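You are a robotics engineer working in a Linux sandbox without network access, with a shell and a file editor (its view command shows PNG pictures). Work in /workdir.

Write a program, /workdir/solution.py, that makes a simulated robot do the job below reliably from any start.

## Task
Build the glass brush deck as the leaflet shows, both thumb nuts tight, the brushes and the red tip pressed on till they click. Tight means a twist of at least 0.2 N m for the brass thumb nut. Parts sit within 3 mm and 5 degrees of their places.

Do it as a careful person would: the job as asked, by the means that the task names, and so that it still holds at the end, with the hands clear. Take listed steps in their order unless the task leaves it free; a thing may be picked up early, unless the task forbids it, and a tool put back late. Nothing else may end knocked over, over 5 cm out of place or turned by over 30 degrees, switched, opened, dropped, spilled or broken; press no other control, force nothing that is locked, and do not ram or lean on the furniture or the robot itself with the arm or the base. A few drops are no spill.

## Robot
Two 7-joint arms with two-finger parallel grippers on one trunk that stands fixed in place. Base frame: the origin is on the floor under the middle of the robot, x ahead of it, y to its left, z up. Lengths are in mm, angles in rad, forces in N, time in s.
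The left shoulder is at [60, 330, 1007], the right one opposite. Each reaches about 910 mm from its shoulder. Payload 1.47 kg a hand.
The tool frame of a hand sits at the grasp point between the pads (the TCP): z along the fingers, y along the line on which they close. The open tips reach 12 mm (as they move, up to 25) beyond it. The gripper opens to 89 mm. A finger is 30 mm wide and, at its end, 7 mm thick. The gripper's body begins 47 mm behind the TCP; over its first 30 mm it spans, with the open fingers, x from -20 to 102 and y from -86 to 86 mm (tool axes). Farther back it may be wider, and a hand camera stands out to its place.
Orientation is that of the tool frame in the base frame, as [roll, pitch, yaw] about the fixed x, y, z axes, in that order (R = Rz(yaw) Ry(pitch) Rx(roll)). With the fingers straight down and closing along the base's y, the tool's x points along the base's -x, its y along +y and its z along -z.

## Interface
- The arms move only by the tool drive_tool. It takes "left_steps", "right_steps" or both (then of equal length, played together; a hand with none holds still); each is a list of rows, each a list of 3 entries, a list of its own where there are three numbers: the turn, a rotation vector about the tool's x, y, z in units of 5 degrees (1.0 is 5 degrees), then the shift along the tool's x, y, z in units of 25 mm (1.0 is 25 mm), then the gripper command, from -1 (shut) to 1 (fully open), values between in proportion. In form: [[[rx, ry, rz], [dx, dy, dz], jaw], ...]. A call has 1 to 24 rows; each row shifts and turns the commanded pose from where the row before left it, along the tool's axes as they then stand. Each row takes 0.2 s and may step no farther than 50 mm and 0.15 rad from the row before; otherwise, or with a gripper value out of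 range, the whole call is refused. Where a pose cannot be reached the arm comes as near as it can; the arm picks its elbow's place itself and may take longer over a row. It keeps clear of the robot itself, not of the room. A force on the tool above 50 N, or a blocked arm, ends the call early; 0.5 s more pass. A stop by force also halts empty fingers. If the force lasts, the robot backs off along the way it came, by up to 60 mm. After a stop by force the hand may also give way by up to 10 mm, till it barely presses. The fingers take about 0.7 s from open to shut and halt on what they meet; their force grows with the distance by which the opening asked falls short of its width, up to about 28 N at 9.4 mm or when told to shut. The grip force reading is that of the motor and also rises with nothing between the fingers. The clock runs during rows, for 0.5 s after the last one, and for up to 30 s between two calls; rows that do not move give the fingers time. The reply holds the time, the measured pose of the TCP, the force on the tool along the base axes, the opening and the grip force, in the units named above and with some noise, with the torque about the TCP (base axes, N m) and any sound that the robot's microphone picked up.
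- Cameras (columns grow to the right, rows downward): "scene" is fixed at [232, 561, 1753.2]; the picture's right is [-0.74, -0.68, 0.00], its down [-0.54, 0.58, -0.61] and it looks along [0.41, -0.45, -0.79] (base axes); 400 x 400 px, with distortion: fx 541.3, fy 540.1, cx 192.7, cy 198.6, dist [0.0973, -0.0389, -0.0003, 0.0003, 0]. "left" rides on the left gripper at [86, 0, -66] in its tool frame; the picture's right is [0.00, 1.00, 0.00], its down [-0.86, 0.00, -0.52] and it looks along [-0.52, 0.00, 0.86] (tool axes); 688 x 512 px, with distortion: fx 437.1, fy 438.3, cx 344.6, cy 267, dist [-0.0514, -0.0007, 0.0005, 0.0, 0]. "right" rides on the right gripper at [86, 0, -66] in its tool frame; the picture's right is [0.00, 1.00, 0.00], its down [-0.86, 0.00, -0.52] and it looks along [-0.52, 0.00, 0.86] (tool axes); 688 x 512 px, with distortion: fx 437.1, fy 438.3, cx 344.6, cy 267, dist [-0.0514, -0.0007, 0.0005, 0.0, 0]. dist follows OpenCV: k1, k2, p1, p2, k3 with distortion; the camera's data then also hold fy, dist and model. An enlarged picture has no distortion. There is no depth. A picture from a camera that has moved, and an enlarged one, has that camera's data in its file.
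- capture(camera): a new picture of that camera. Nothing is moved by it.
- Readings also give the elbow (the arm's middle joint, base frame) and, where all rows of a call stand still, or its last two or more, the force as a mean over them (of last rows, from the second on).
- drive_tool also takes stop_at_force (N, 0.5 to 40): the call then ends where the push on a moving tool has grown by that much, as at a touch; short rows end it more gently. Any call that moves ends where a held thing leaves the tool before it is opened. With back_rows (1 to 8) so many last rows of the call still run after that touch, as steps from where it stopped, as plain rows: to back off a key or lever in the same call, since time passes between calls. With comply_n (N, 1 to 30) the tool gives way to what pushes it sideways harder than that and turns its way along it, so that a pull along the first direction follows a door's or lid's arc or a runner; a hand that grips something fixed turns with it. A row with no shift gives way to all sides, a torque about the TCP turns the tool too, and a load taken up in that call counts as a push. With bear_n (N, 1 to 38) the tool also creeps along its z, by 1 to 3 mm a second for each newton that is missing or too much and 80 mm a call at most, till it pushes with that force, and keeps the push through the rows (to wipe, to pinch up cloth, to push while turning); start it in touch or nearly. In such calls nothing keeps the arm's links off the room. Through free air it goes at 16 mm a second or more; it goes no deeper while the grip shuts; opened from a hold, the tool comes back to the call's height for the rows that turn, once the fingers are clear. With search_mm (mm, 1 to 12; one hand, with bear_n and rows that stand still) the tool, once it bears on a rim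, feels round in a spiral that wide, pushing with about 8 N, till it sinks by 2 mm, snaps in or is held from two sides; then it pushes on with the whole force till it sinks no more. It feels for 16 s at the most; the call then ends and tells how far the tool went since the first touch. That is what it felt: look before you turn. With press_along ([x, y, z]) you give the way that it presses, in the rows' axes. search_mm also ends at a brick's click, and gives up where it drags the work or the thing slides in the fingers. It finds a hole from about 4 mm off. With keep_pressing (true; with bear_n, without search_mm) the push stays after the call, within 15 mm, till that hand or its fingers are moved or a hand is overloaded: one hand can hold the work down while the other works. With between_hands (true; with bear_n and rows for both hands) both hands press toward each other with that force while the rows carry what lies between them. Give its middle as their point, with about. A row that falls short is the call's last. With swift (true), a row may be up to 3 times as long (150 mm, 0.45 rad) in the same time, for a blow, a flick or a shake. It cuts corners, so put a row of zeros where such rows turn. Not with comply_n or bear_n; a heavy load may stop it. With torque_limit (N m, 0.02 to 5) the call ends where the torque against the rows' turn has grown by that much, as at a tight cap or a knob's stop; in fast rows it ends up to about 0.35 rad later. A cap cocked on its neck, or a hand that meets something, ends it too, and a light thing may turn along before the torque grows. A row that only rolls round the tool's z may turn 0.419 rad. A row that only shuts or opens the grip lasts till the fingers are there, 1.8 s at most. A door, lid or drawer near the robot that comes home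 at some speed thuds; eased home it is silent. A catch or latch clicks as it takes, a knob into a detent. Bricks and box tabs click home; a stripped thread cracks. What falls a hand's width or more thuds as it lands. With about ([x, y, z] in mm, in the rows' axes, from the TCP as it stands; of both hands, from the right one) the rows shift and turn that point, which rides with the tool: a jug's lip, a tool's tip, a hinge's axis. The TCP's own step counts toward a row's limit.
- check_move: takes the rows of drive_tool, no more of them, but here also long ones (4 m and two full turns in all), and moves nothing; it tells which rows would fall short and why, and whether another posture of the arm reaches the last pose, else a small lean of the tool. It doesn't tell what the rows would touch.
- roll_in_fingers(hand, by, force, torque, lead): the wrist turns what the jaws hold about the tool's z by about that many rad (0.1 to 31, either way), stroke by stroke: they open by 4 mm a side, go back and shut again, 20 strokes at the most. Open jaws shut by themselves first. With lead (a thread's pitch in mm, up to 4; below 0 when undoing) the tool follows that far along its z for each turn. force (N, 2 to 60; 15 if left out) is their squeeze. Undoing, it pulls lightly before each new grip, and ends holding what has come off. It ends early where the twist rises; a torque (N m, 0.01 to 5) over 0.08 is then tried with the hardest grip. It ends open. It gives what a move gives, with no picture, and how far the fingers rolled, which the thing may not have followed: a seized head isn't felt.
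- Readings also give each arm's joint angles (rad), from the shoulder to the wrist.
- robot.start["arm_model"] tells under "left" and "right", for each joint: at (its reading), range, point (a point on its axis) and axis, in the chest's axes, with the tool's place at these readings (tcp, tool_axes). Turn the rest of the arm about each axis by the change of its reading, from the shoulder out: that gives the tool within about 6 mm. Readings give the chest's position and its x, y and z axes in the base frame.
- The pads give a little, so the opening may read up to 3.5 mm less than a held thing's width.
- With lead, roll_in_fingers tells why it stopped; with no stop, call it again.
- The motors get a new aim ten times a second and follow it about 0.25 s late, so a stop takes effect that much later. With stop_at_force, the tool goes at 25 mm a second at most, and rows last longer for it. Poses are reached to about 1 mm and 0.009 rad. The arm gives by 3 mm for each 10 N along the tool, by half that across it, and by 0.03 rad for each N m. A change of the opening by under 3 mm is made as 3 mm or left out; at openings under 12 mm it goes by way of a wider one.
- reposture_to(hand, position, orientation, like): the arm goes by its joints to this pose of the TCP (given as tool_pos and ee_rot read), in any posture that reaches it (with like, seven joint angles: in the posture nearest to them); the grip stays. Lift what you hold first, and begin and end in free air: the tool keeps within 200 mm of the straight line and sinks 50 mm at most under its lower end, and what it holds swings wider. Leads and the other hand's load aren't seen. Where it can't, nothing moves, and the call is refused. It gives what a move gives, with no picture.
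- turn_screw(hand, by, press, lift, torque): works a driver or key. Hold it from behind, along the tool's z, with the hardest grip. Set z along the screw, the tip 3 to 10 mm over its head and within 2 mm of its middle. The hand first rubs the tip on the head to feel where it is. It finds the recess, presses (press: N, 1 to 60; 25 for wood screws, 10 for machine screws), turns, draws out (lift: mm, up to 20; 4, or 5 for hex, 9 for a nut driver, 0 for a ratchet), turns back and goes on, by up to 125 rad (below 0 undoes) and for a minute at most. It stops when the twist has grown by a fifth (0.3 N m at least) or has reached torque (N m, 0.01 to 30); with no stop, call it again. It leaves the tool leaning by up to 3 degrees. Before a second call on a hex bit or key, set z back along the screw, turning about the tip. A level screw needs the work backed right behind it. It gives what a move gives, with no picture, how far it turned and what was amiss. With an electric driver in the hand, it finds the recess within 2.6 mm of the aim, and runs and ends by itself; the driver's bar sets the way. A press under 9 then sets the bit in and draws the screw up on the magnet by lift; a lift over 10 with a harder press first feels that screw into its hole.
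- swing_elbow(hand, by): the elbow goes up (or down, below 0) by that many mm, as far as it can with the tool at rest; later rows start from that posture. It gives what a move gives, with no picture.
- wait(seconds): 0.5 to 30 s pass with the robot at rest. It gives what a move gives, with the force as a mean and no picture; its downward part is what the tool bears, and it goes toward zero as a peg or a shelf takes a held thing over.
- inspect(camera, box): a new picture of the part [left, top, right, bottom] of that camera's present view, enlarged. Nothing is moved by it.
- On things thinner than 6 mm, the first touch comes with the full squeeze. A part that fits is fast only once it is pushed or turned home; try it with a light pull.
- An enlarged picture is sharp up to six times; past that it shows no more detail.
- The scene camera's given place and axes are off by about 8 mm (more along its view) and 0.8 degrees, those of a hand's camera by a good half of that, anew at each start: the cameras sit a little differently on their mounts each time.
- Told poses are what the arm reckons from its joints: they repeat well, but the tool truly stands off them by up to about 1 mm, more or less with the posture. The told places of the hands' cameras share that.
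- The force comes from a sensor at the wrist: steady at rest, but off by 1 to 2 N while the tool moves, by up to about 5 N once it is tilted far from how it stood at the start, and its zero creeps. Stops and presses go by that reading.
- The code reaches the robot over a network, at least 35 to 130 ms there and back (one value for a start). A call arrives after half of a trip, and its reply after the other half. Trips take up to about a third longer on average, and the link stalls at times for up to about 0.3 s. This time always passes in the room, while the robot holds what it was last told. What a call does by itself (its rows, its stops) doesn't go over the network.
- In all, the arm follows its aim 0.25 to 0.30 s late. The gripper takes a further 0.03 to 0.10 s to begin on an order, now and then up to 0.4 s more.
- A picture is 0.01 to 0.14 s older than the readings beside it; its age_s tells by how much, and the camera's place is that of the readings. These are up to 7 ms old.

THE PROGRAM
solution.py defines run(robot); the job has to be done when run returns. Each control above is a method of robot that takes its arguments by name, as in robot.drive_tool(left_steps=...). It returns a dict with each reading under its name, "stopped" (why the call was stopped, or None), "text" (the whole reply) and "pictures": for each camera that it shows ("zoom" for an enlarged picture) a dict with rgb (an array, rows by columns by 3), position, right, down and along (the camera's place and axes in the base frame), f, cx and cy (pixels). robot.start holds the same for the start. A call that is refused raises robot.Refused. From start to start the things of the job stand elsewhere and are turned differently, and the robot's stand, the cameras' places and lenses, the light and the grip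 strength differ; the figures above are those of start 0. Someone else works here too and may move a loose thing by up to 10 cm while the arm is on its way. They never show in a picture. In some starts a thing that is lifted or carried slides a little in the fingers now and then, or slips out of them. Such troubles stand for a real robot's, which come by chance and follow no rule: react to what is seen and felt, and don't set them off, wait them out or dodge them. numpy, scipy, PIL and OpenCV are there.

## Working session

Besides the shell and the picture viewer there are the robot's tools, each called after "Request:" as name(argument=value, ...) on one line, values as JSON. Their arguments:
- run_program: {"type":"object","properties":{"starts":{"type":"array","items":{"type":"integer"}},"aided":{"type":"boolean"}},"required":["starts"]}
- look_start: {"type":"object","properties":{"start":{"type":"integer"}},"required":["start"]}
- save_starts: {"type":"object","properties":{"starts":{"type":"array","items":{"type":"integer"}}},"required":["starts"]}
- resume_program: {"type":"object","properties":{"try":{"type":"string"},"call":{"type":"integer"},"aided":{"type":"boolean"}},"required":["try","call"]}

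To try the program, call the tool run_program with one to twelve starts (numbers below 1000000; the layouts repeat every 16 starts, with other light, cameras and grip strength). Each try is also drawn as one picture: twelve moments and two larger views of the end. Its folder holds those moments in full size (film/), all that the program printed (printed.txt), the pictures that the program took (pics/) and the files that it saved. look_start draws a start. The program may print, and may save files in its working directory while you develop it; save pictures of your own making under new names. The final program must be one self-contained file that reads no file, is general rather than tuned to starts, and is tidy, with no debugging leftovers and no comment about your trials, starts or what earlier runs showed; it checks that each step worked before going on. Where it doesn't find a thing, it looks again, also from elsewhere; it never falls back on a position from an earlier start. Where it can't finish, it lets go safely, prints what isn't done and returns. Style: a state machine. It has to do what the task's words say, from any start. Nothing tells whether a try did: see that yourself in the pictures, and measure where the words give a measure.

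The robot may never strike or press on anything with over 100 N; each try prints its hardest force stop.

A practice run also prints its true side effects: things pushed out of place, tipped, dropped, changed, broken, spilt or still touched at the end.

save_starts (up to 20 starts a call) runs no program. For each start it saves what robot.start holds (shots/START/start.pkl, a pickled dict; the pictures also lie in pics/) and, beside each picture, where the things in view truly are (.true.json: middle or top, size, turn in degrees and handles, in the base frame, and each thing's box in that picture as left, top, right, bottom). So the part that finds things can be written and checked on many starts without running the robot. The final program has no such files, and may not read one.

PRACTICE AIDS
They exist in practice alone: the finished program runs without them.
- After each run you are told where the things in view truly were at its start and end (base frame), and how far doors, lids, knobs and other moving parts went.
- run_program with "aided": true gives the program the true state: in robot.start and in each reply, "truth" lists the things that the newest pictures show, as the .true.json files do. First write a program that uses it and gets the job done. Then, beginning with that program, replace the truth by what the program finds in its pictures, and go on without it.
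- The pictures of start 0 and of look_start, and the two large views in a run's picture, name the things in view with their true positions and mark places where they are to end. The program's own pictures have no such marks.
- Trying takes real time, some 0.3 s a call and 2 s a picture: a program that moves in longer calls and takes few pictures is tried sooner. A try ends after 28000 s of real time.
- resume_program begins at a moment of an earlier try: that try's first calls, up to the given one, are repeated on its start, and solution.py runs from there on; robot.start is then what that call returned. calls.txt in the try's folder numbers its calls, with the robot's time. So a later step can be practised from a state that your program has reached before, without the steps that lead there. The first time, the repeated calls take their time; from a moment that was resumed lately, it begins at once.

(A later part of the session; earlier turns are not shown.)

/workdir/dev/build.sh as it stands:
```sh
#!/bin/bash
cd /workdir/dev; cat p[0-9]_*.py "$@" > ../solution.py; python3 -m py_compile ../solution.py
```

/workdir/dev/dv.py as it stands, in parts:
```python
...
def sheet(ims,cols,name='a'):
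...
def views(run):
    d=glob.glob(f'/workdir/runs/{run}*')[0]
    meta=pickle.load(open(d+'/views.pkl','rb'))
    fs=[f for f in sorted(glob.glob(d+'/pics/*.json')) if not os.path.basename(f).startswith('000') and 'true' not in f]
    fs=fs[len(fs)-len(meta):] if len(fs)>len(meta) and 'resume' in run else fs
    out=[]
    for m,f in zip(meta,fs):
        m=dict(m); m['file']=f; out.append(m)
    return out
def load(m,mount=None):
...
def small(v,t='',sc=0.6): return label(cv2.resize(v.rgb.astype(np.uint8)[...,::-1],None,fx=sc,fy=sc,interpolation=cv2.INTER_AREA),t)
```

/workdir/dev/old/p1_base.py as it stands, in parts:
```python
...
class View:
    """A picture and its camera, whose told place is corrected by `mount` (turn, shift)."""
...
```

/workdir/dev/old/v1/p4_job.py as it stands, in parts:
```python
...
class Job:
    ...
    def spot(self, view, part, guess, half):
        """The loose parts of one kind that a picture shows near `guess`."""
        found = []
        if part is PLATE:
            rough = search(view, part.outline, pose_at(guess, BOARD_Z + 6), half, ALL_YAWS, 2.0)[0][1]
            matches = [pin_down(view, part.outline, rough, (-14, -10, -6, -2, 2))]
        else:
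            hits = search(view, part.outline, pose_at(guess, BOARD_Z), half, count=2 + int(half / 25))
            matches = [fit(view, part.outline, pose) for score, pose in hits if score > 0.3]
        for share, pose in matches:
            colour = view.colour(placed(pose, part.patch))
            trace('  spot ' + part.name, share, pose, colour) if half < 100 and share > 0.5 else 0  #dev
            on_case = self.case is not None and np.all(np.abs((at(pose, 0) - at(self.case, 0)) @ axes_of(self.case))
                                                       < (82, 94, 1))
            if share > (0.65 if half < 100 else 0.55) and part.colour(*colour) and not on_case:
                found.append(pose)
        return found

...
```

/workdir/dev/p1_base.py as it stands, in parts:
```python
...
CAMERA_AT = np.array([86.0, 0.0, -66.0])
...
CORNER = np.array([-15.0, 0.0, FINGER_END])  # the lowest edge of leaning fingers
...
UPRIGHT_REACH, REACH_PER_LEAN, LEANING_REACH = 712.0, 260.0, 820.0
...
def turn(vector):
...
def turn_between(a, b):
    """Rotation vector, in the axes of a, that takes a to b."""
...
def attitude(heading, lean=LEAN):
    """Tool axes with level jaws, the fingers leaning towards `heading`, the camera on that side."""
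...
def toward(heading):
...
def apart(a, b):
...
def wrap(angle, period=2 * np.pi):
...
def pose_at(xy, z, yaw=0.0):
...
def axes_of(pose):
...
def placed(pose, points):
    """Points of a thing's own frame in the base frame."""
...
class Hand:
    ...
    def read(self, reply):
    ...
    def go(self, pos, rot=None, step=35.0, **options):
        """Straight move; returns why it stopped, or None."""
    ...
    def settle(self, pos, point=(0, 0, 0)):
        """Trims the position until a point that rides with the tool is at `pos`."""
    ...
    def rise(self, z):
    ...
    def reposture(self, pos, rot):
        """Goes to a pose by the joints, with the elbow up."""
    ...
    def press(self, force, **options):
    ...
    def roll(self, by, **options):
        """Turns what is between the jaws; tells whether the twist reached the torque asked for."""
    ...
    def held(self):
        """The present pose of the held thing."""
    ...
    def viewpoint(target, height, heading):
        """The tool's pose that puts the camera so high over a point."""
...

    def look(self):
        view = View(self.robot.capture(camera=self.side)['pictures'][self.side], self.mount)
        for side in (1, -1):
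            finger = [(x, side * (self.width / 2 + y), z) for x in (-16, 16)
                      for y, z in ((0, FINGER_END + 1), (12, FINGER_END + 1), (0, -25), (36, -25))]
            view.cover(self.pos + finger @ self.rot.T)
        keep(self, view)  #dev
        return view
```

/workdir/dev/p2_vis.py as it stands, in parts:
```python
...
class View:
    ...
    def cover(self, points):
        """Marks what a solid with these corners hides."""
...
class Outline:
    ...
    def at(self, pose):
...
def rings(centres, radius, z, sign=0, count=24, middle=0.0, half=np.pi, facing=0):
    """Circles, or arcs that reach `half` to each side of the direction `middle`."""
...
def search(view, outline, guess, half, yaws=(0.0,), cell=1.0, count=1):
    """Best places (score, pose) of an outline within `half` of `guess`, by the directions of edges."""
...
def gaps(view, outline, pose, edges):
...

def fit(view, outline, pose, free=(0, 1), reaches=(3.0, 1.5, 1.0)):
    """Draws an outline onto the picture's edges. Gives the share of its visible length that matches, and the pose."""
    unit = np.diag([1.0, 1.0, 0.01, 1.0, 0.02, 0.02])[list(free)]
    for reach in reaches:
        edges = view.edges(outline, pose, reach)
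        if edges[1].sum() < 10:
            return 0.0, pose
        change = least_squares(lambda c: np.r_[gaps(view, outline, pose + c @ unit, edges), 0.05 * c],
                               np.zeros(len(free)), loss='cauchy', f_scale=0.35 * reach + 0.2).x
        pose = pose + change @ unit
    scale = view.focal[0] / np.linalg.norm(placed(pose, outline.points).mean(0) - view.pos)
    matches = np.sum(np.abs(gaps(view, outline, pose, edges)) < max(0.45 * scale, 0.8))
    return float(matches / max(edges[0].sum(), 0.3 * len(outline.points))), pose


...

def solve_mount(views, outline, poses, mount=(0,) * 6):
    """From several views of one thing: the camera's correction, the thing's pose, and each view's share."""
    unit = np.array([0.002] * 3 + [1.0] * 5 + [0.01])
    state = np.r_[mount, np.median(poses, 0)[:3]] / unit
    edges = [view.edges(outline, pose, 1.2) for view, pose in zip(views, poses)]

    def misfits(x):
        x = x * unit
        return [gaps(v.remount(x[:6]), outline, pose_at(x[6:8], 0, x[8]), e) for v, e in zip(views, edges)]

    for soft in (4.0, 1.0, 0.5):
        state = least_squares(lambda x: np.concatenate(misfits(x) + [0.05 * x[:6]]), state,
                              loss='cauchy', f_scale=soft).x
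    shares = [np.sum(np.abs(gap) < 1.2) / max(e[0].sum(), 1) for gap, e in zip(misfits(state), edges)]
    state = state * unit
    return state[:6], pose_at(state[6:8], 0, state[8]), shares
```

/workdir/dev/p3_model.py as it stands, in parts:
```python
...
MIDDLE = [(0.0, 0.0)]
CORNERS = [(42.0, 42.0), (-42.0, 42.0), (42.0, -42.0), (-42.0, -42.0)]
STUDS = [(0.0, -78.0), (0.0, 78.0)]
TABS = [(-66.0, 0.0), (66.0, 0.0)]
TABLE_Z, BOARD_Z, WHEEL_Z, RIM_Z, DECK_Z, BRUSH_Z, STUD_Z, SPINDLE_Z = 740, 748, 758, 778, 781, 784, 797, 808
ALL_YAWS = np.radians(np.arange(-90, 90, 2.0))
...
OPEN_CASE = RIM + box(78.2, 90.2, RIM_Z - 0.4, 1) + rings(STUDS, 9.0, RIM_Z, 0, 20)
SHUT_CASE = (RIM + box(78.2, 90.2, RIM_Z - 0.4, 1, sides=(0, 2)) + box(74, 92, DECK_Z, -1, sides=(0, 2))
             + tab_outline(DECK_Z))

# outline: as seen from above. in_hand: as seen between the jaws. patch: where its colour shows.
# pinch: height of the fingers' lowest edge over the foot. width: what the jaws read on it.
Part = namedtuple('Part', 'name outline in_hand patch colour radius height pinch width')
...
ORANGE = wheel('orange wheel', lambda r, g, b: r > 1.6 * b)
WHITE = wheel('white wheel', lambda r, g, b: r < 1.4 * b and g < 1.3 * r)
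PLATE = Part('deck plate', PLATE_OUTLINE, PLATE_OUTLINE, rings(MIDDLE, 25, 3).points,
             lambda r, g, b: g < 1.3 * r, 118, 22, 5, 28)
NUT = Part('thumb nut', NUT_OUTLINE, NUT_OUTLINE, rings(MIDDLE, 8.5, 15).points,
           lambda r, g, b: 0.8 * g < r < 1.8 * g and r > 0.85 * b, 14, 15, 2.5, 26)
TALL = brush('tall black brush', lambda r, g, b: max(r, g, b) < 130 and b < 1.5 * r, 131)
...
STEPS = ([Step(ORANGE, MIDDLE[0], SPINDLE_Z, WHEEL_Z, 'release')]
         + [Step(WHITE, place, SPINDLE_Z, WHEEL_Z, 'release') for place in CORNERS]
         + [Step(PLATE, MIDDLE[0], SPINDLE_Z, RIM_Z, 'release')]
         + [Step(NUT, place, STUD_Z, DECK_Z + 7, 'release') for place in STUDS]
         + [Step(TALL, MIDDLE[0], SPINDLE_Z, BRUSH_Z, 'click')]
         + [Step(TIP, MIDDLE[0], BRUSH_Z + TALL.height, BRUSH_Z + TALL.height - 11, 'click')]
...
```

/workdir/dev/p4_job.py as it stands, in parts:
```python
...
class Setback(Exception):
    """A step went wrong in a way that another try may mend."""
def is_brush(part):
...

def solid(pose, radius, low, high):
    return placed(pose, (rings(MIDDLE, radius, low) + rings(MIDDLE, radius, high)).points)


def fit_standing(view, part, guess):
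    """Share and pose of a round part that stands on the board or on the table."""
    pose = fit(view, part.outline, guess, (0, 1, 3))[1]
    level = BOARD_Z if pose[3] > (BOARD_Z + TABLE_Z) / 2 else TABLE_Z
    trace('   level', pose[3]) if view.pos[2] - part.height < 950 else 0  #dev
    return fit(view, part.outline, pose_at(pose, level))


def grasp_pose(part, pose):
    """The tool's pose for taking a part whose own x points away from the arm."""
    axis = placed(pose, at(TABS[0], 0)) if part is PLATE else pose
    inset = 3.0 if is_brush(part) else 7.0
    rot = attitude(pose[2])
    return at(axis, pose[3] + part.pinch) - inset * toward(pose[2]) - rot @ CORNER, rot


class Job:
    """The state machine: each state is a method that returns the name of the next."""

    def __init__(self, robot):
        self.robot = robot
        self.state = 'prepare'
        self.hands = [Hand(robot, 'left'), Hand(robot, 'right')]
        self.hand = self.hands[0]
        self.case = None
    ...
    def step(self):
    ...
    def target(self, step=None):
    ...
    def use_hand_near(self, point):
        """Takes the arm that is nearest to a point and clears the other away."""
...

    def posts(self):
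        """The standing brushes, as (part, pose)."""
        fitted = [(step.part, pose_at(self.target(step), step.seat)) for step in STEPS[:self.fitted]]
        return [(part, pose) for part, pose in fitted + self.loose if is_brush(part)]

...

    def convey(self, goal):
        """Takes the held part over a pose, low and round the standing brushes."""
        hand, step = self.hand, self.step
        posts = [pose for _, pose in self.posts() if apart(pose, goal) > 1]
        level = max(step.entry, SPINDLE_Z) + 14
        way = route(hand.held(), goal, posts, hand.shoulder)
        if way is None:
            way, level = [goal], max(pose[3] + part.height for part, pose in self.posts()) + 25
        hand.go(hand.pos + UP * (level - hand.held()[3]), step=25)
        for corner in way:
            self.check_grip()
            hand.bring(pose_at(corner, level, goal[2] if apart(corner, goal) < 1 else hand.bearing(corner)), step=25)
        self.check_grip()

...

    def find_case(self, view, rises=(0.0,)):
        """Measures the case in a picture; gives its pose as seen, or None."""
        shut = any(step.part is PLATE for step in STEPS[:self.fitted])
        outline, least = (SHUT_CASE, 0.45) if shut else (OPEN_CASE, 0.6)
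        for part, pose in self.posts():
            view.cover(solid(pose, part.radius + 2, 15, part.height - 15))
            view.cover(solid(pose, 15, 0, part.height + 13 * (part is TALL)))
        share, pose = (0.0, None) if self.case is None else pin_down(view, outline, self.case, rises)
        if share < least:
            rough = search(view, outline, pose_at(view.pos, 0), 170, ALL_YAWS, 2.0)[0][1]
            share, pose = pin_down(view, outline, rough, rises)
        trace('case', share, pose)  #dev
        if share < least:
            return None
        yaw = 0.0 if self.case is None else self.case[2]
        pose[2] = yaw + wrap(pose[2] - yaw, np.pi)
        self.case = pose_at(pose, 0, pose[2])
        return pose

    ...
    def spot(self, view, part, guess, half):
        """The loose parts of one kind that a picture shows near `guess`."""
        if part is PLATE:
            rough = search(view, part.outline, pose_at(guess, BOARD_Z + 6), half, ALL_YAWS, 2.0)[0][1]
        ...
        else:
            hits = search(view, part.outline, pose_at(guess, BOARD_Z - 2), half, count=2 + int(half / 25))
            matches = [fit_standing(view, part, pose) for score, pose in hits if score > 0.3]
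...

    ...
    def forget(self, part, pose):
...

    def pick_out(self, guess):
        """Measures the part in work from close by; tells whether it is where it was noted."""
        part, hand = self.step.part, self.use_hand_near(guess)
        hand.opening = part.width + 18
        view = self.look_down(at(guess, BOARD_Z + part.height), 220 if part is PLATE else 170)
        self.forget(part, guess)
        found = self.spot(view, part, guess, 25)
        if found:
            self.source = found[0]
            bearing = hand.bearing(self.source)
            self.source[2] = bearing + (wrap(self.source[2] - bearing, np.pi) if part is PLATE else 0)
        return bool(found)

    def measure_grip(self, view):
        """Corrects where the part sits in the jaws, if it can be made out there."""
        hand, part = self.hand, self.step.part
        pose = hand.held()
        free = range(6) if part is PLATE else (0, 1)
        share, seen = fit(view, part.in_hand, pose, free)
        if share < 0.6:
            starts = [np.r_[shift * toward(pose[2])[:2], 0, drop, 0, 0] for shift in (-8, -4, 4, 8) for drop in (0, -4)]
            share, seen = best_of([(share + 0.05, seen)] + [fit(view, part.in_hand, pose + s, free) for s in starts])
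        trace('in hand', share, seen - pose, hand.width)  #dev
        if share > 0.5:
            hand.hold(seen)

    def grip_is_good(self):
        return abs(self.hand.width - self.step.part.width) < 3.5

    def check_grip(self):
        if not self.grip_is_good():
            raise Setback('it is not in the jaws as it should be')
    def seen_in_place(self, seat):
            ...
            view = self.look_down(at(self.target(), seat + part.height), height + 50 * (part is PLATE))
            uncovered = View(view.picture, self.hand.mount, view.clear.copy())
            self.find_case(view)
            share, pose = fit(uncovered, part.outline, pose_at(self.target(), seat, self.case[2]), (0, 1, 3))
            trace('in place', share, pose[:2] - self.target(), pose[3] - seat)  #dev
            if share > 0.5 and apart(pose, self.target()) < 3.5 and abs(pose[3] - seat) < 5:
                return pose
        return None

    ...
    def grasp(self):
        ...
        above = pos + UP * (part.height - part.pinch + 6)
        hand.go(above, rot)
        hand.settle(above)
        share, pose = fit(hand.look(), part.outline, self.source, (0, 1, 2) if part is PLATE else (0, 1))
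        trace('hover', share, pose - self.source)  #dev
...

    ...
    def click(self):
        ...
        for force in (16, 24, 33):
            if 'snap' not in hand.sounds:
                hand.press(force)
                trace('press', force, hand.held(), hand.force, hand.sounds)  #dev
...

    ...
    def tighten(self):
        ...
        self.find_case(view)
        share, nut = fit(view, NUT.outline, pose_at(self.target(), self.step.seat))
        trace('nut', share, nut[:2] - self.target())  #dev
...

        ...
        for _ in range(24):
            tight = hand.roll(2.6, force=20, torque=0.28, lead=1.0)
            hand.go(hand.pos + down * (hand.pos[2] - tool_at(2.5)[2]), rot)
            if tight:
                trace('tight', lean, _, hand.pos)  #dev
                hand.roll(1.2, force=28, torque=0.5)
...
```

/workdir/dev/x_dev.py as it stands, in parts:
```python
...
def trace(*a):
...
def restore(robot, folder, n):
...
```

```bash
cd /workdir/dev; (cat x17.py; echo "FOLDER, CALL = '030_start25', 46") > x_tmp.py; ./build.sh x_dev.py x_tmp.py
```

```text
(no output)
```

Request:
resume_program(try="030_start25", call=46)

```text
start 25: the program ran to its end; ended at 258 s after 182 calls; force stops 0; side effects: none; picture: runs/031_start25/film.png
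truly, at the start (base frame, mm): brush deck case middle [712.0, -47.0, 774.0], turned -96.0 degrees; orange drive wheel middle [663.0, 293.0, 758.0], turned -92.0 degrees; white drive wheel middle [666.0, 382.0, 758.0], turned -92.0 degrees; white drive wheel middle [661.0, 204.0, 758.0], turned -92.0 degrees; white drive wheel middle [588.0, 340.0, 758.0], turned -92.0 degrees; white drive wheel middle [585.0, 251.0, 758.0], turned -92.0 degrees; deck plate middle [783.0, 289.0, 767.0], turned -92.0 degrees; tall black glass brush middle [729.0, -264.0, 814.0], turned -87.0 degrees; short blue glass brush middle [647.0, -225.0, 799.0], turned -87.0 degrees; short blue glass brush middle [651.0, -313.0, 799.0], turned -87.0 degrees; short blue glass brush middle [655.0, -401.0, 799.0], turned -87.0 degrees; short blue glass brush middle [733.0, -354.0, 799.0], turned -87.0 degrees; red brush tip middle [571.0, -317.0, 760.0], turned -87.0 degrees; brass thumb nut middle [568.0, -247.0, 756.0], turned -87.0 degrees; brass thumb nut middle [574.0, -386.0, 756.0], turned -87.0 degrees; brush board middle [706.0, -310.0, 753.0], turned -87.0 degrees
truly, at the end (base frame, mm): brush deck case middle [712.0, -47.0, 774.0], turned -96.0 degrees; orange drive wheel middle [663.0, 291.0, 758.0], turned -91.0 degrees; white drive wheel middle [666.0, 381.0, 758.0], turned -95.0 degrees; white drive wheel middle [660.0, 203.0, 758.0], turned -87.0 degrees; white drive wheel middle [588.0, 341.0, 758.0], turned -93.0 degrees; white drive wheel middle [588.0, 254.0, 758.0], turned -76.0 degrees; deck plate middle [781.0, 288.0, 767.0], turned -92.0 degrees; tall black glass brush middle [729.0, -265.0, 814.0], turned -90.0 degrees; short blue glass brush middle [647.0,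 -226.0, 799.0], turned -93.0 degrees; short blue glass brush middle [651.0, -313.0, 799.0], turned -87.0 degrees; short blue glass brush middle [655.0, -401.0, 799.0], turned -77.0 degrees; short blue glass brush middle [733.0, -355.0, 799.0], turned -84.0 degrees; red brush tip middle [571.0, -320.0, 760.0], turned -86.0 degrees; brass thumb nut middle [568.0, -237.0, 756.0], turned -95.0 degrees; brass thumb nut middle [576.0, -393.0, 756.0], turned -77.0 degrees; brush board middle [706.0, -310.0, 753.0], turned -87.0 degrees
```

```bash
cd /workdir/dev; (cat x17.py; echo "FOLDER, CALL, MOVING = '030_start26', 46, True") > x_tmp.py; ./build.sh x_dev.py x_tmp.py
```

```text
(no output)
```

Request:
resume_program(try="030_start26", call=46)

```text
start 26: the program ran to its end; ended at 280 s after 184 calls; force stops 0; side effects: gb tip on the floor; picture: runs/032_start26/film.png
truly, at the start (base frame, mm): brush deck case middle [725.0, -14.0, 774.0], turned -83.0 degrees; orange drive wheel middle [660.0, 295.0, 758.0], turned -93.0 degrees; white drive wheel middle [665.0, 384.0, 758.0], turned -93.0 degrees; white drive wheel middle [655.0, 206.0, 758.0], turned -93.0 degrees; white drive wheel middle [586.0, 344.0, 758.0], turned -93.0 degrees; white drive wheel middle [581.0, 255.0, 758.0], turned -93.0 degrees; deck plate middle [780.0, 288.0, 767.0], turned -93.0 degrees; tall black glass brush middle [724.0, -250.0, 814.0], turned -89.0 degrees; short blue glass brush middle [643.0, -208.0, 799.0], turned -89.0 degrees; short blue glass brush middle [644.0, -296.0, 799.0], turned -89.0 degrees; short blue glass brush middle [645.0, -384.0, 799.0], turned -89.0 degrees; short blue glass brush middle [725.0, -340.0, 799.0], turned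 -89.0 degrees; red brush tip middle [564.0, -297.0, 760.0], turned -89.0 degrees; brass thumb nut middle [563.0, -227.0, 756.0], turned -89.0 degrees; brass thumb nut middle [565.0, -367.0, 756.0], turned -89.0 degrees; drive wheel board middle [710.0, 292.0, 748.0], turned -93.0 degrees
truly, at the end (base frame, mm): brush deck case middle [725.0, -14.0, 774.0], turned -83.0 degrees; orange drive wheel middle [661.0, 261.0, 758.0], turned -93.0 degrees; white drive wheel middle [667.0, 347.0, 758.0], turned -100.0 degrees; white drive wheel middle [654.0, 171.0, 758.0], turned -88.0 degrees; white drive wheel middle [587.0, 303.0, 763.0], turned -97.0 degrees; white drive wheel middle [580.0, 255.0, 758.0], turned -93.0 degrees; deck plate middle [777.0, 259.0, 767.0], turned -93.0 degrees; tall black glass brush middle [709.0, -149.0, 790.0], turned -128.0 degrees; short blue glass brush middle [644.0, -175.0, 799.0], turned -97.0 degrees; short blue glass brush middle [642.0, -259.0, 799.0], turned -91.0 degrees; short blue glass brush middle [644.0, -347.0, 799.0], turned -84.0 degrees; short blue glass brush middle [725.0, -305.0, 799.0], turned -88.0 degrees; brass thumb nut middle [564.0, -223.0, 756.0], turned -91.0 degrees; brass thumb nut middle [570.0, -251.0, 756.0], turned 67.0 degrees; brush board middle [699.0, -295.0, 753.0], turned -89.0 degrees; drive wheel board middle [710.0, 292.0, 748.0], turned -93.0 degrees
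2 the fingers met something
7 the fingers met something
```

```bash
cd /workdir/dev; python3 - <<'EOF'
s=open('dv.py').read()
s=s.replace("fs=fs[len(fs)-len(meta):] if len(fs)>len(meta) and 'resume' in run else fs","fs=fs[len(fs)-len(meta):]")
open('dv.py','w').write(s)
EOF
cat > t13.py <<'EOF'
from dv import *
ims=[]
for r in ('031','032'):
    V=[m for m in views(r) if m['width']>80]
    ims+= [small(load(m),f"{r} {m['n']} {m['done']}",0.7) for m in V if m['done'] in (5,9,13)]
sheet(ims,3)
EOF
python3 t13.py
```

```text
(no output)
```

View /workdir/dev/a.png

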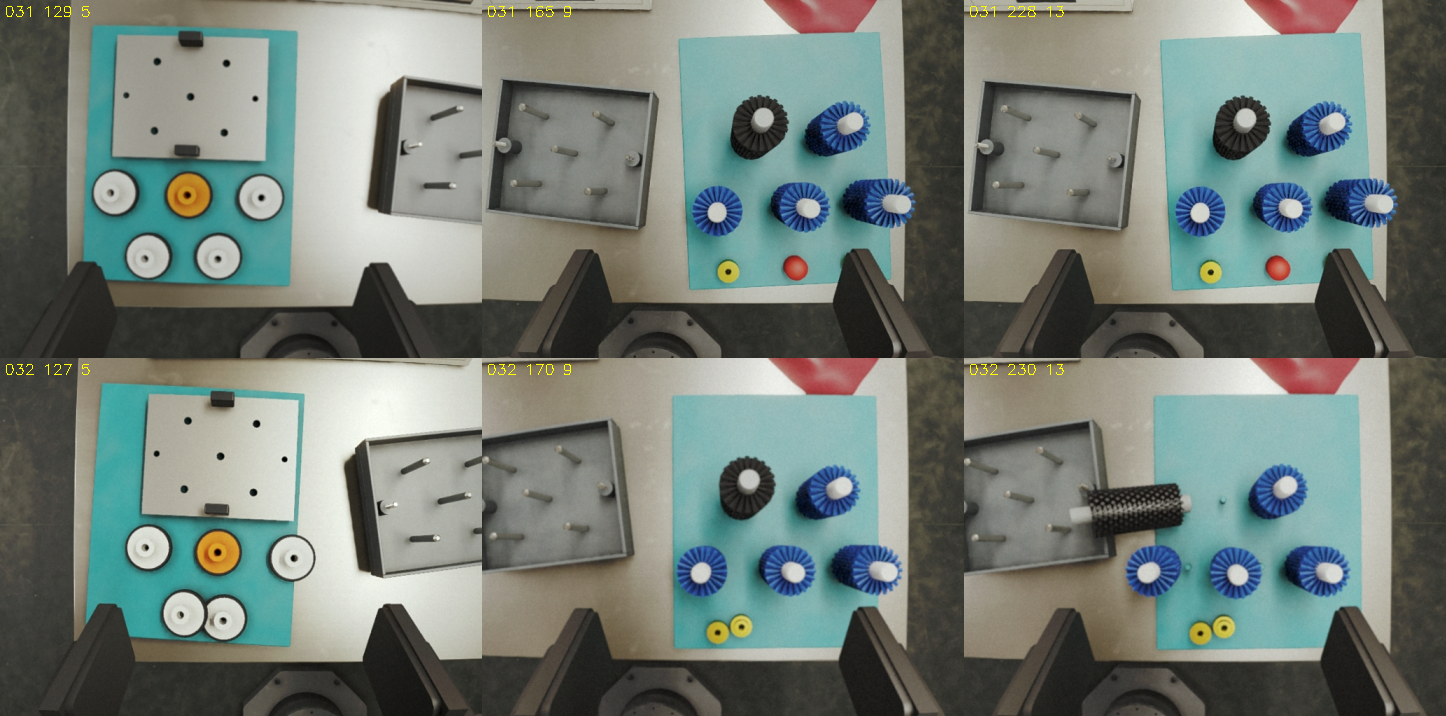

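```bash
cd /workdir/dev; mkdir -p old/v2; cp p?_*.py x_dev.py old/v2/
python3 - <<'EOF'
s=open('p2_vis.py').read()
a=s.index('def fit(view, outline'); b=s.index('def solve_mount')
s=s[:a]+'''def fit(views, outline, pose, free=(0, 1), reaches=(3.0, 1.5, 1.0)):
    """Draws an outline onto the pictures' edges. Gives the share of its visible length that matches, and the pose."""
    unit = np.diag([1.0, 1.0, 0.01, 1.0, 0.02, 0.02])[list(free)]

    def misfits(change):
        return np.concatenate([gaps(view, outline, pose + change @ unit, e) for view, e in zip(views, edges)])

    for reach in reaches:
        edges = [view.edges(outline, pose, reach) for view in views]
        if min(e[1].sum() for e in edges) < 10:
            return 0.0, pose
        change = least_squares(lambda c: np.r_[misfits(c), 0.05 * c], np.zeros(len(free)),
                               loss='cauchy', f_scale=0.35 * reach + 0.2).x
        pose = pose + change @ unit
    scale = views[0].focal[0] / np.linalg.norm(placed(pose, outline.points).mean(0) - views[0].pos)
    matches = np.sum(np.abs(misfits(np.zeros(len(free)))) < max(0.45 * scale, 0.8))
    return float(matches / sum(max(e[0].sum(), 0.25 * len(outline.points)) for e in edges)), pose


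def best_of(results):
    return max(results, key=lambda result: result[0])


def pin_down(view, outline, guess, rises=(0.0,)):
    """Share and exact pose of a large thing near `guess`; its height is free if several `rises` are to be tried."""
    free = (0, 1, 2, 3) if len(rises) > 1 else (0, 1, 2)
    yaws = guess[2] + np.radians(np.arange(-2.4, 2.5, 0.8))
    _, pose = best_of([search(view, outline, pose_at(guess, guess[3] + rise), 7, yaws, 0.8)[0] for rise in rises])
    return best_of([fit([view], outline, start, free, (1.8, 1.2, 1.0)) for start in (pose, guess)])


'''+s[b:]
open('p2_vis.py','w').write(s)
s=open('p3_model.py').read()
s=s.replace('''
# outline: as seen from above.''','''BOLTED_CASE = SHUT_CASE + rings(STUDS, 13.1, DECK_Z + 15, 0, 32) + rings(STUDS, 3.8, DECK_Z + 15, 1, 16)

# outline: as seen from above.''')
open('p3_model.py','w').write(s)
EOF
cat > t14.py <<'EOF'
from dv import *
import collections
res=collections.defaultdict(list)
for r in [f'030_start{k}' for k in range(25,37) if k!=33]:
    V=views(r)
    for m,nxt in zip(V,V[1:]):
        if m['done']>=8 and m['state']=='carry' and m['n']<455:
            v=load(m); c=m['case']; part=STEPS[m['done']].part
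            v.cover(solid(m['held'],part.radius+1,0,0.85*part.height))
            for st in STEPS[:m['fitted']]:
                if is_brush(st.part):
                    pose=pose_at(placed(c,at(st.place,0)),st.seat)
                    v.cover(solid(pose, st.part.radius + 2, 15, st.part.height - 15)); v.cover(solid(pose, 15, 0, st.part.height + 13 * (st.part is TALL)))
            for name,o in (('shut',SHUT_CASE),('bolt',BOLTED_CASE)):
                sh,p=pin_down(v,o,c)
                res[m['done'],name].append((sh,apart(p,c),abs(p[2]-c[2])*100))
for k,a in sorted(res.items()):
    a=np.array(a); print(k,len(a),'share min/mean',a[:,0].min().round(2),a[:,0].mean().round(2),'shift',a[:,1].mean().round(2),a[:,1].max().round(2),'yaw',a[:,2].max().round(2))
EOF
python3 t14.py
```

```text
(8, 'bolt') 11 share min/mean 0.58 0.73 shift 2.74 4.11 yaw 0.44
(8, 'shut') 11 share min/mean 0.6 0.75 shift 2.71 4.07 yaw 0.47
(9, 'bolt') 11 share min/mean 0.59 0.74 shift 0.37 0.55 yaw 0.1
(9, 'shut') 11 share min/mean 0.62 0.76 shift 0.41 0.56 yaw 0.07
(10, 'bolt') 11 share min/mean 0.61 0.77 shift 0.86 1.47 yaw 0.18
(10, 'shut') 11 share min/mean 0.62 0.78 shift 0.81 1.47 yaw 0.19
(11, 'bolt') 11 share min/mean 0.56 0.69 shift 0.7 2.01 yaw 0.28
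(11, 'shut') 11 share min/mean 0.63 0.73 shift 0.55 1.83 yaw 0.51
(12, 'bolt') 10 share min/mean 0.56 0.77 shift 0.68 1.21 yaw 0.23
(12, 'shut') 10 share min/mean 0.57 0.78 shift 0.68 1.21 yaw 0.31
(13, 'bolt') 4 share min/mean 0.62 0.7 shift 0.59 1.58 yaw 0.19
(13, 'shut') 4 share min/mean 0.51 0.55 shift 0.64 1.64 yaw 0.15
```

```bash
cd /workdir/dev; python3 - <<'EOF'
s=open('p1_base.py').read()
s=s.replace('''    def look(self):''','''    def shape(self):
        """Points all over the gripper and its camera, in the tool's axes."""
        half = self.opening / 2
        slices = ((25, -15, 15, half, half + 7), (8, -15, 15, half, half + 12), (-10, -15, 15, half, half + 15),
                  (-25, -8, 8, half, half + 32), (-38, -22, 24, 0, half + 48), (-60, -25, 28, 0, half + 48),
                  (-50, 72, 102, 0, 16), (-80, -53, 102, 0, 20), (-100, -33, 33, 0, 55), (-145, -40, 40, 0, 50))
        return np.array([(x, side * y, z) for z, back, front, inner, outer in slices for side in (1, -1)
                         for x in np.linspace(back, front, 2 + (front - back) // 12)
                         for y in np.linspace(inner, outer, 2 + int(outer - inner) // 12)])

    def look(self):''')
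open('p1_base.py','w').write(s)

s=open('p4_job.py').read()
def sub(a,b,new):
    global s
    i=s.index(a); j=s.index(b,i)
    s=s[:i]+new+s[j:]
sub('def fit_standing','class Job','''def fit_standing(view, part, guess):
    """Share and pose of a round part that stands on the board or on the table."""
    pose = fit([view], part.outline, guess, (0, 1, 3))[1]
    return fit([view], part.outline, pose_at(pose, np.clip(pose[3], TABLE_Z, BOARD_Z + 6)))


def grasp_pose(part, pose):
    """The tool's pose for taking a part whose own x points away from the arm."""
    ahead = (TABS[0][0] if part is PLATE else 0.0) - (3.0 if is_brush(part) else 7.0)
    rot = axes_of(pose) @ attitude(0)
    return placed(pose, (ahead, 0, part.pinch)) - rot @ CORNER, rot


''')
sub('    def posts(self):','    def convey','''    def standing(self):
        """All parts whose place is known, as (part, pose)."""
        return [(step.part, pose_at(self.target(step), step.seat)) for step in STEPS[:self.fitted]] + self.loose

    def posts(self):
        return [(part, pose) for part, pose in self.standing() if is_brush(part)]

    def clearance(self, pos, rot):
        """How far the gripper at a pose stays from the parts and the case, all taken as upright cylinders."""
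        cylinders = [(*pose[:2], part.radius, pose[3] + part.height) for part, pose in self.standing()
                     if part is not PLATE]
        if self.case is not None:
            cylinders += [(*placed(self.case, (x, y, 0))[:2], radius, top) for x, y, radius, top in CASE_BULK]
        points = pos + self.hand.shape() @ rot.T
        return min((np.maximum(np.hypot(points[:, 0] - x, points[:, 1] - y) - radius, points[:, 2] - top).min()
                    for x, y, radius, top in cylinders), default=np.inf)

    def travel(self, pos, rot):
        """Takes the empty hand to a pose, over whatever stands in between."""
        hand = self.hand
        spin = turn_between(hand.rot, rot)
        if any(self.clearance(hand.pos + share * (pos - hand.pos), hand.rot @ turn(share * spin)) < 12
               for share in np.linspace(0, 1, 3 + int(apart(hand.pos, pos) / 15))[1:-1]):
            tops = [SPINDLE_Z] + [pose[3] + part.height + 13 for part, pose in self.posts()
                                  if apart(pose, hand.pos) + apart(pose, pos) < apart(hand.pos, pos) + 250]
            level = max(max(tops) + 45, pos[2])
            hand.rise(level)
            hand.go(at(pos, level), rot)
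        if hand.go(pos, rot):
            raise Setback('the arm was stopped on its way')

    def look_down(self, point, height, heading=None):
        """A picture from straight over a point, or from as near to there as the arm can go."""
        hand = self.hand
        bearing = hand.bearing(point)
        point = point - toward(bearing) * max(0.0, apart(point, hand.shoulder) - LEANING_REACH + 20)
        pos, rot = hand.viewpoint(point, height, bearing if heading is None else heading)
        while self.clearance(pos, rot) < 12:
            pos[2] += 10
        self.travel(pos, rot)
        return hand.look()

''')
sub('    def find_case','        yaw = 0.0 if','''    def find_case(self, view, rises=(0.0,)):
        """Measures the case in a picture; gives its pose as seen, or None."""
        parts = [step.part.name for step in STEPS[:self.fitted]]
        outline = BOLTED_CASE if self.done >= 8 else SHUT_CASE if PLATE.name in parts else OPEN_CASE
        least = 0.6 if outline is OPEN_CASE else 0.45
        view = View(view.picture, self.hand.mount, view.clear.copy())
        for part, pose in self.posts():
            view.cover(solid(pose, part.radius + 2, 15, part.height - 15))
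            view.cover(solid(pose, 15, 0, part.height + 13 * (part is TALL)))
        share, pose = (0.0, None) if self.case is None else pin_down(view, outline, self.case, rises)
        if share < least:
            least += 0.12  # away from where it was, it takes a better match
            rough = search(view, outline, pose_at(view.pos, 0), 170, ALL_YAWS, 2.0)[0][1]
            share, pose = pin_down(view, outline, rough, rises)
        trace('case', share, pose)  #dev
        if share < least:
            return None
''')
s=s.replace("pose_at(guess, BOARD_Z - 2), half, count","pose_at(guess, BOARD_Z), half, count")
sub('    def pick_out','    def measure_grip','''    def pick_out(self, guess):
        """Measures the part in work from two sides; tells whether it is where it was noted."""
        part, hand = self.step.part, self.use_hand_near(guess)
        hand.opening = part.width + 18
        top, height = at(guess, guess[3] + part.height), 220 if part is PLATE else 170
        bearing = hand.bearing(guess)
        views = [self.look_down(top + aside * toward(bearing + np.pi / 2), height, bearing) for aside in (60, 0)]
        self.forget(part, guess)
        free = range(6) if part is PLATE else (0, 1, 3, 4, 5) if is_wheel(part) else (0, 1, 3)
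        share, pose = best_of([(0.0, None)] + [fit(views, part.outline, rough, free)
                                               for rough in self.spot(views[1], part, guess, 25)])
        trace('picked', share, pose)  #dev
        if share < 0.55:
            return False
        if np.hypot(*pose[4:]) < 0.04:
            pose[4:] = 0
        for level in (BOARD_Z, TABLE_Z):
            if abs(pose[3] - level) < 3:
                pose[3] = level
        self.source = self.free_side(pose)
        return True

    def free_side(self, pose):
        """The part's pose with its x turned to the way from which the fingers come at it most freely."""
        part, bearing = self.step.part, self.hand.bearing(pose)
        if part is PLATE:
            return np.r_[pose[:2], bearing + wrap(pose[2] - bearing, np.pi), pose[3:]]
        choices = [np.r_[pose[:2], bearing + swing, pose[3:]] for swing in np.linspace(-1.6, 1.6, 17)]
        return max(choices, key=lambda c: min(self.clearance(*grasp_pose(part, c)), 6) - abs(c[2] - bearing))

''')
s=s.replace('''def solid(pose''','''def is_wheel(part):
    return part is ORANGE or part is WHITE


def solid(pose''')
s=s.replace("fit(view, part.in_hand, pose, free)","fit([view], part.in_hand, pose, free)").replace("fit(view, part.in_hand, pose + s, free)","fit([view], part.in_hand, pose + s, free)")
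sub("            uncovered = View(","            trace('in place'",'''            self.find_case(view)
            share, pose = fit([view], part.outline, pose_at(self.target(), seat, self.case[2]),
                              (0, 1) if is_brush(part) else (0, 1, 3))
''')
s=s.replace('''        hand.go(above, rot)
        hand.settle(above)
        share, pose = fit(hand.look(), part.outline''','''        self.travel(above, rot)
        hand.settle(above)
        share, pose = fit([hand.look()], part.outline''')
s=s.replace("fit(view, NUT.outline","fit([view], NUT.outline")
s=s.replace('''            if 'snap' not in hand.sounds:
                hand.press(force)''','''            if 'snap' not in hand.sounds and hand.held()[3] > self.step.seat - 8:
                hand.press(force)''')
s=s.replace('''            tight = hand.roll(2.6, force=20, torque=0.28, lead=1.0)
''','''            tight = hand.roll(2.6, force=20, torque=0.28, lead=1.0)
            if hand.width < NUT.width - 4:
                raise Setback('the nut is not between the jaws')
''')
open('p4_job.py','w').write(s)
s=open('p3_model.py').read()
s=s.replace('''
# outline: as seen from above.''','''CASE_BULK = ([(x, y, 24, DECK_Z) for x in np.linspace(-62, 62, 4) for y in np.linspace(-74, 74, 5)]
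             + [(*place, 7, SPINDLE_Z) for place in MIDDLE + CORNERS] + [(*place, 14, 800) for place in STUDS + TABS])

# outline: as seen from above.''')
open('p3_model.py','w').write(s)
EOF
./build.sh x_dev.py; grep -n "fit(" p4_job.py | cut -c1-120; grep -h "tighten\] !!" ../runs/030*/log.txt | cut -c1-200 | head -3
```

```text
27:    pose = fit([view], part.outline, guess, (0, 1, 3))[1]
28:    return fit([view], part.outline, pose_at(pose, np.clip(pose[3], TABLE_Z, BOARD_Z + 6)))
250:        share, pose = best_of([(0.0, None)] + [fit(views, part.outline, rough, free)
276:        share, seen = fit([view], part.in_hand, pose, free)
279:            share, seen = best_of([(share + 0.05, seen)] + [fit([view], part.in_hand, pose + s, free) for s in start
297:            share, pose = fit([view], part.outline, pose_at(self.target(), seat, self.case[2]),
368:        share, pose = fit([hand.look()], part.outline, self.source, (0, 1, 2) if part is PLATE else (0, 1))
430:        share, nut = fit([view], NUT.outline, pose_at(self.target(), self.step.seat))
```

Request:
run_program(starts=[37,38])

```text
start 37: the program ran to its end; ended at 935 s after 458 calls; force stops 0; side effects: none; picture: runs/033_start37/film.png
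truly, at the start (base frame, mm): brush deck case middle [670.0, -7.0, 774.0], turned -69.0 degrees; orange drive wheel middle [669.0, 294.0, 758.0], turned -87.0 degrees; white drive wheel middle [665.0, 383.0, 758.0], turned -87.0 degrees; white drive wheel middle [673.0, 205.0, 758.0], turned -87.0 degrees; white drive wheel middle [590.0, 335.0, 758.0], turned -87.0 degrees; white drive wheel middle [594.0, 246.0, 758.0], turned -87.0 degrees; deck plate middle [789.0, 300.0, 767.0], turned -87.0 degrees; tall black glass brush middle [726.0, -266.0, 814.0], turned -86.0 degrees; short blue glass brush middle [643.0, -228.0, 799.0], turned -86.0 degrees; short blue glass brush middle [649.0, -316.0, 799.0], turned -86.0 degrees; short blue glass brush middle [654.0, -404.0, 799.0], turned -86.0 degrees; short blue glass brush middle [731.0, -356.0, 799.0], turned -86.0 degrees; red brush tip middle [569.0, -321.0, 760.0], turned -86.0 degrees; brass thumb nut middle [565.0, -251.0, 756.0], turned -86.0 degrees; brass thumb nut middle [573.0, -391.0, 756.0], turned -86.0 degrees; drive wheel board middle [719.0, 296.0, 748.0], turned -87.0 degrees
truly, at the end (base frame, mm): brush deck case middle [669.0, -7.0, 774.0], turned -69.0 degrees; orange drive wheel middle [670.0, -8.0, 768.0], turned -113.0 degrees; white drive wheel middle [646.0, -62.0, 768.0], turned -126.0 degrees; white drive wheel middle [693.0, 48.0, 768.0], turned -95.0 degrees; white drive wheel middle [724.0, -31.0, 768.0], turned -116.0 degrees; white drive wheel middle [615.0, 16.0, 768.0], turned -107.0 degrees; deck plate middle [669.0, -8.0, 789.0], turned -69.0 degrees; tall black glass brush middle [669.0, -7.0, 849.0], turned -64.0 degrees; short blue glass brush middle [646.0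, -62.0, 834.0], turned -54.0 degrees; short blue glass brush middle [724.0, -31.0, 834.0], turned -71.0 degrees; red brush tip middle [669.0, -7.0, 915.0], turned -60.0 degrees; brass thumb nut middle [698.0, -80.0, 789.0], turned -106.0 degrees; brass thumb nut middle [641.0, 65.0, 789.0], turned -74.0 degrees; brush board middle [704.0, -313.0, 753.0], turned -86.0 degrees; drive wheel board middle [719.0, 296.0, 748.0], turned -87.0 degrees

start 38: the program ran to its end; ended at 1029 s after 473 calls; force stops 0; side effects: none; picture: runs/033_start38/film.png
truly, at the start (base frame, mm): brush deck case middle [709.0, 14.0, 774.0], turned -106.0 degrees; orange drive wheel middle [659.0, 298.0, 758.0], turned -92.0 degrees; white drive wheel middle [661.0, 387.0, 758.0], turned -92.0 degrees; white drive wheel middle [656.0, 209.0, 758.0], turned -92.0 degrees; white drive wheel middle [583.0, 345.0, 758.0], turned -92.0 degrees; white drive wheel middle [580.0, 256.0, 758.0], turned -92.0 degrees; deck plate middle [779.0, 295.0, 767.0], turned -92.0 degrees; tall black glass brush middle [729.0, -254.0, 814.0], turned -93.0 degrees; short blue glass brush middle [652.0, -207.0, 799.0], turned -93.0 degrees; short blue glass brush middle [647.0, -295.0, 799.0], turned -93.0 degrees; short blue glass brush middle [643.0, -383.0, 799.0], turned -93.0 degrees; short blue glass brush middle [725.0, -344.0, 799.0], turned -93.0 degrees; red brush tip middle [567.0, -291.0, 760.0], turned -93.0 degrees; brass thumb nut middle [571.0, -221.0, 756.0], turned -93.0 degrees; brass thumb nut middle [564.0, -361.0, 756.0], turned -93.0 degrees; drive wheel board middle [709.0, 297.0, 748.0], turned -92.0 degrees
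truly, at the end (base frame, mm): brush deck case middle [707.0, 13.0, 774.0], turned -106.0 degrees; orange drive wheel middle [707.0, 13.0, 768.0], turned -114.0 degrees; white drive wheel middle [656.0, -16.0, 768.0], turned -127.0 degrees; white drive wheel middle [759.0, 41.0, 768.0], turned -102.0 degrees; white drive wheel middle [736.0, -39.0, 768.0], turned -122.0 degrees; deck plate middle [708.0, 14.0, 789.0], turned -106.0 degrees; tall black glass brush middle [707.0, 13.0, 849.0], turned -72.0 degrees; short blue glass brush middle [759.0, 42.0, 834.0], turned -76.0 degrees; short blue glass brush middle [678.0, 65.0, 834.0], turned -64.0 degrees; short blue glass brush middle [655.0, -16.0, 834.0], turned -60.0 degrees; short blue glass brush middle [736.0, -39.0, 834.0], turned -69.0 degrees; red brush tip middle [707.0, 13.0, 915.0], turned -80.0 degrees; brass thumb nut middle [686.0, -62.0, 789.0], turned -127.0 degrees; brass thumb nut middle [729.0, 88.0, 789.0], turned -89.0 degrees; brush board middle [702.0, -298.0, 753.0], turned -93.0 degrees; drive wheel board middle [709.0, 297.0, 748.0], turned -92.0 degrees
red tip, grasp: it is no longer where it was seen
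```

```bash
cd /workdir/runs; grep -hE "picked" 033_start37/log.txt | cut -c1-110; grep -hE "in place" 033_start37/log.txt | tail -4; grep -B4 -A10 SETBACK 033_start38/log.txt | cut -c1-200; cd ../dev; python3 - <<'EOF'
import cv2
im=cv2.imread('/workdir/runs/033_start37/film.png'); print(im.shape)
h=im.shape[0]; cv2.imwrite('a.png',im[int(h*0.55):])
EOF
```

```text
88 #52 [0find] picked 0.95 [666.99 293.17   0.   748.8    0.01   0.01]
113 #74 [1find] picked 0.92 [671.39 204.15   0.   748.35   0.     0.01]
136 #94 [2find] picked 0.95 [592.3  245.17   0.   748.96   0.01   0.01]
165 #120 [3find] picked 0.94 [588.   333.59   0.   748.7    0.     0.01]
190 #140 [4find] picked 0.94 [662.9  381.73   0.   748.33   0.     0.01]
216 #160 [5find] picked 0.95 [786.77 298.16   0.04 756.12  -0.     0.  ]
248 #184 [6find] picked 0.98 [ 565.66 -251.01    0.    747.23    0.      0.  ]
498 #250 [7find] picked 0.97 [ 574.08 -390.55    0.    747.26    0.      0.  ]
755 #318 [8find] picked 1.00 [ 726.1  -265.32    0.    747.88    0.      0.  ]
785 #340 [9find] picked 0.94 [ 569.78 -321.03    0.    748.48    0.      0.  ]
812 #362 [10find] picked 0.96 [ 643.64 -227.69    0.    747.87    0.      0.  ]
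847 #390 [11find] picked 0.97 [ 649.3  -315.13    0.    748.96    0.      0.  ]
877 #413 [12find] picked 0.97 [ 731.98 -355.28    0.    748.4     0.      0.  ]
905 #435 [13find] picked 0.94 [ 654.81 -403.36    0.    747.33    0.      0.  ]
842 #385 [10release] in place 1.00 [-0.24 -0.1 ] 0.00
873 #409 [11release] in place 1.00 [-0.05  0.02] 0.00
900 #431 [12release] in place 1.00 [-0.2   0.02] 0.00
932 #456 [13release] in place 1.00 [-0.16  0.  ] 0.00
838 #333 [8release] in place 1.00 [-0.13  0.12] 0.00
843 #337 [9find]   spot red tip 1.00 [ 567.08 -291.57    0.    747.93    0.      0.  ] [198.42  85.99  67.89]
843 #337 [9find] picked 0.94 [ 567.06 -291.65    0.    749.79    0.      0.  ]
845 #339 [9grasp] hover 0.00 [0. 0. 0. 0. 0. 0.]
845 #339 [9grasp] SETBACK it is no longer where it was seen
851 #343 [9recover] case 0.78 [706.73  12.65  -0.28   0.     0.     0.  ]
854 #345 [9recover] survey blue[ 722. -343.  754.] red[ 591. -205.  754.] blue[ 645. -295.  752.] blue[ 640. -381.  754.] blue[ 648. -210.  754.]
859 #349 [9find]   spot red tip 1.00 [ 592.69 -201.85    0.    748.25    0.      0.  ] [211.06  76.48  62.96]
859 #349 [9find] picked 0.92 [ 592.75 -201.97    0.    750.14    0.      0.  ]
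860 #351 [9grasp] hover 0.78 [-0.62 -0.26  0.    0.    0.    0.  ]
864 #354 [9grasp] in hand 0.97 [ 0.52 -0.61  0.    0.    0.    0.  ] 27.10
871 #358 [9carry] in hand 0.97 [0.15 0.06 0.   0.   0.   0.  ] 27.10
871 #358 [9carry] case 0.78 [707.09  12.42  -0.28   0.     0.     0.  ]
874 #360 [9insert] lower [707.38  12.57   0.49 904.84   0.    -0.  ] 904 [ 0.6 -0.1  1.4]
877 #361 [9click] press 16 [707.11  12.8    0.49 904.36   0.02  -0.03] [ 2.58  0.21 12.37] 
(1000, 1280, 3)
```

View /workdir/dev/a.png

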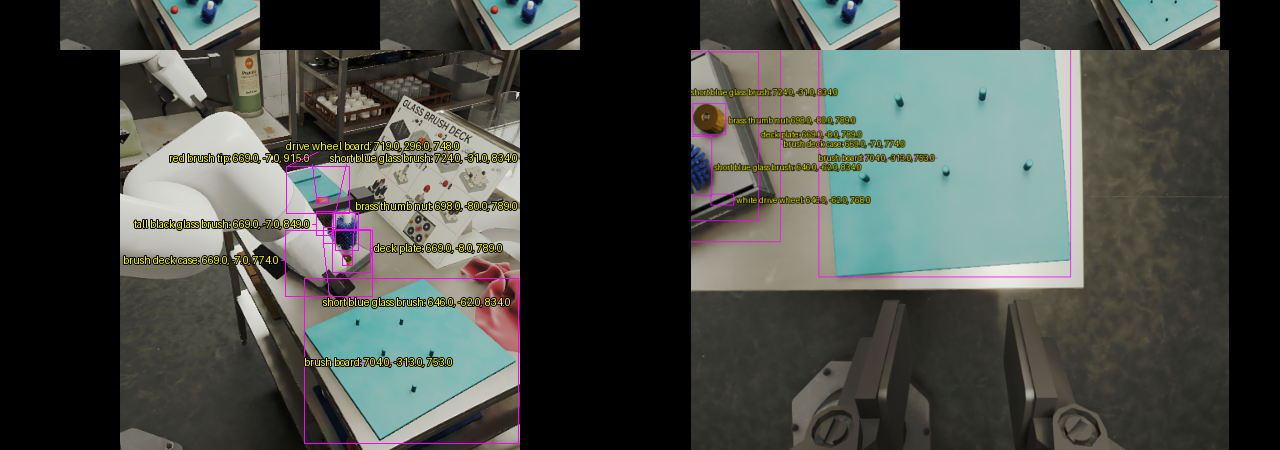

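```bash
cd /workdir/dev; python3 - <<'EOF'
import pickle
s=pickle.load(open('/workdir/shots/0/start.pkl','rb'))
m=s['arm_model']['right']
print([ (j['range']) for j in (m['joints'] if 'joints' in m else [])] or m.keys())
EOF
sed -n 1,60p kin.py | head -50
cat > x18.py <<'EOF'

def run(robot):
    job = restore(robot, '030_start25', 46)
    hand = job.use_hand_near((600, -300))
    rot = attitude(0.0, 1.25)
    along = rot @ np.array([-0.52, 0, 0.86])
    hand.opening = 89
    for t in [(568, -247, 756), (571, -317, 760)]:
        hand.reposture(np.array(t) - 150 * along - rot @ CAMERA_AT + [-20, 0, 0], rot); hand.look()
    hand.reposture(np.array([647, -225, 790]) - 260 * along - rot @ CAMERA_AT + [-30, 0, 0], rot); hand.look()
EOF
./build.sh x_dev.py x18.py
```

```text
dict_keys(['at', 'range', 'point', 'axis', 'slides', 'tcp', 'tool_axes'])
import numpy as np, pickle
from scipy.spatial.transform import Rotation as Rot
from scipy.optimize import least_squares
d=pickle.load(open('/workdir/shots/0/start.pkl','rb'))
AM=d['arm_model']; CH=np.array([0,0,1007.])
def fk(side,q):
    m=AM[side]; R=np.eye(3); t=np.zeros(3); pts=[]
    for a,p,ax,qq in zip(m['at'],m['point'],m['axis'],q):
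        p=np.array(p); ax=np.array(ax); ax=ax/np.linalg.norm(ax)
        pts.append(R@p+t+CH)
        Rj=Rot.from_rotvec(ax*(qq-a)).as_matrix()
        t=t+R@(p-Rj@p); R=R@Rj
    return R@np.array(m['tcp'])+t+CH, R@np.array(m['tool_axes']).T, pts
def ik(side,p,R,q0,w=0.01):
    rg=np.array(AM[side]['range']); q0=np.array(q0,float)
    def f(q):
        pp,RR,_=fk(side,q)
        return np.r_[(pp-p),200*Rot.from_matrix(R.T@RR).as_rotvec(),w*(q-q0)*np.array([0,0,10,0,0,0,0])]
    s=least_squares(f,np.clip(q0,rg[:,0]+.01,rg[:,1]-.01),bounds=(rg[:,0],rg[:,1]))
    return s.x,np.linalg.norm(s.fun[:6])
if __name__=='__main__':
    def Rz(a): return Rot.from_rotvec([0,0,a]).as_matrix()
    def tool(az,lean): return Rz(az)@np.diag([1.,-1,-1])@Rot.from_rotvec([0,lean,0]).as_matrix()
    print(tool(0,0.5)[:,2])
    for side,sg in (('right',-1),('left',1)):
        for p,lean in [((560,sg*300,950),0),((700,0,800),0),((700,0,800),0.5),((780,-sg*60,800),0.5),((780,-sg*60,950),0.5),((570,sg*300,760),0.5),((570,sg*220,760),0.5)]:
            p=np.array(p,float); az=np.arctan2(p[1]-sg*330,p[0]-60)
            q,e=ik(side,p,tool(az,lean),[-sg*az,sg*0.6,0,1.3,0,1,0])
            print(side,p,lean,round(az,2),q.round(2),round(e,2),fk(side,q)[2][3].round())
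```

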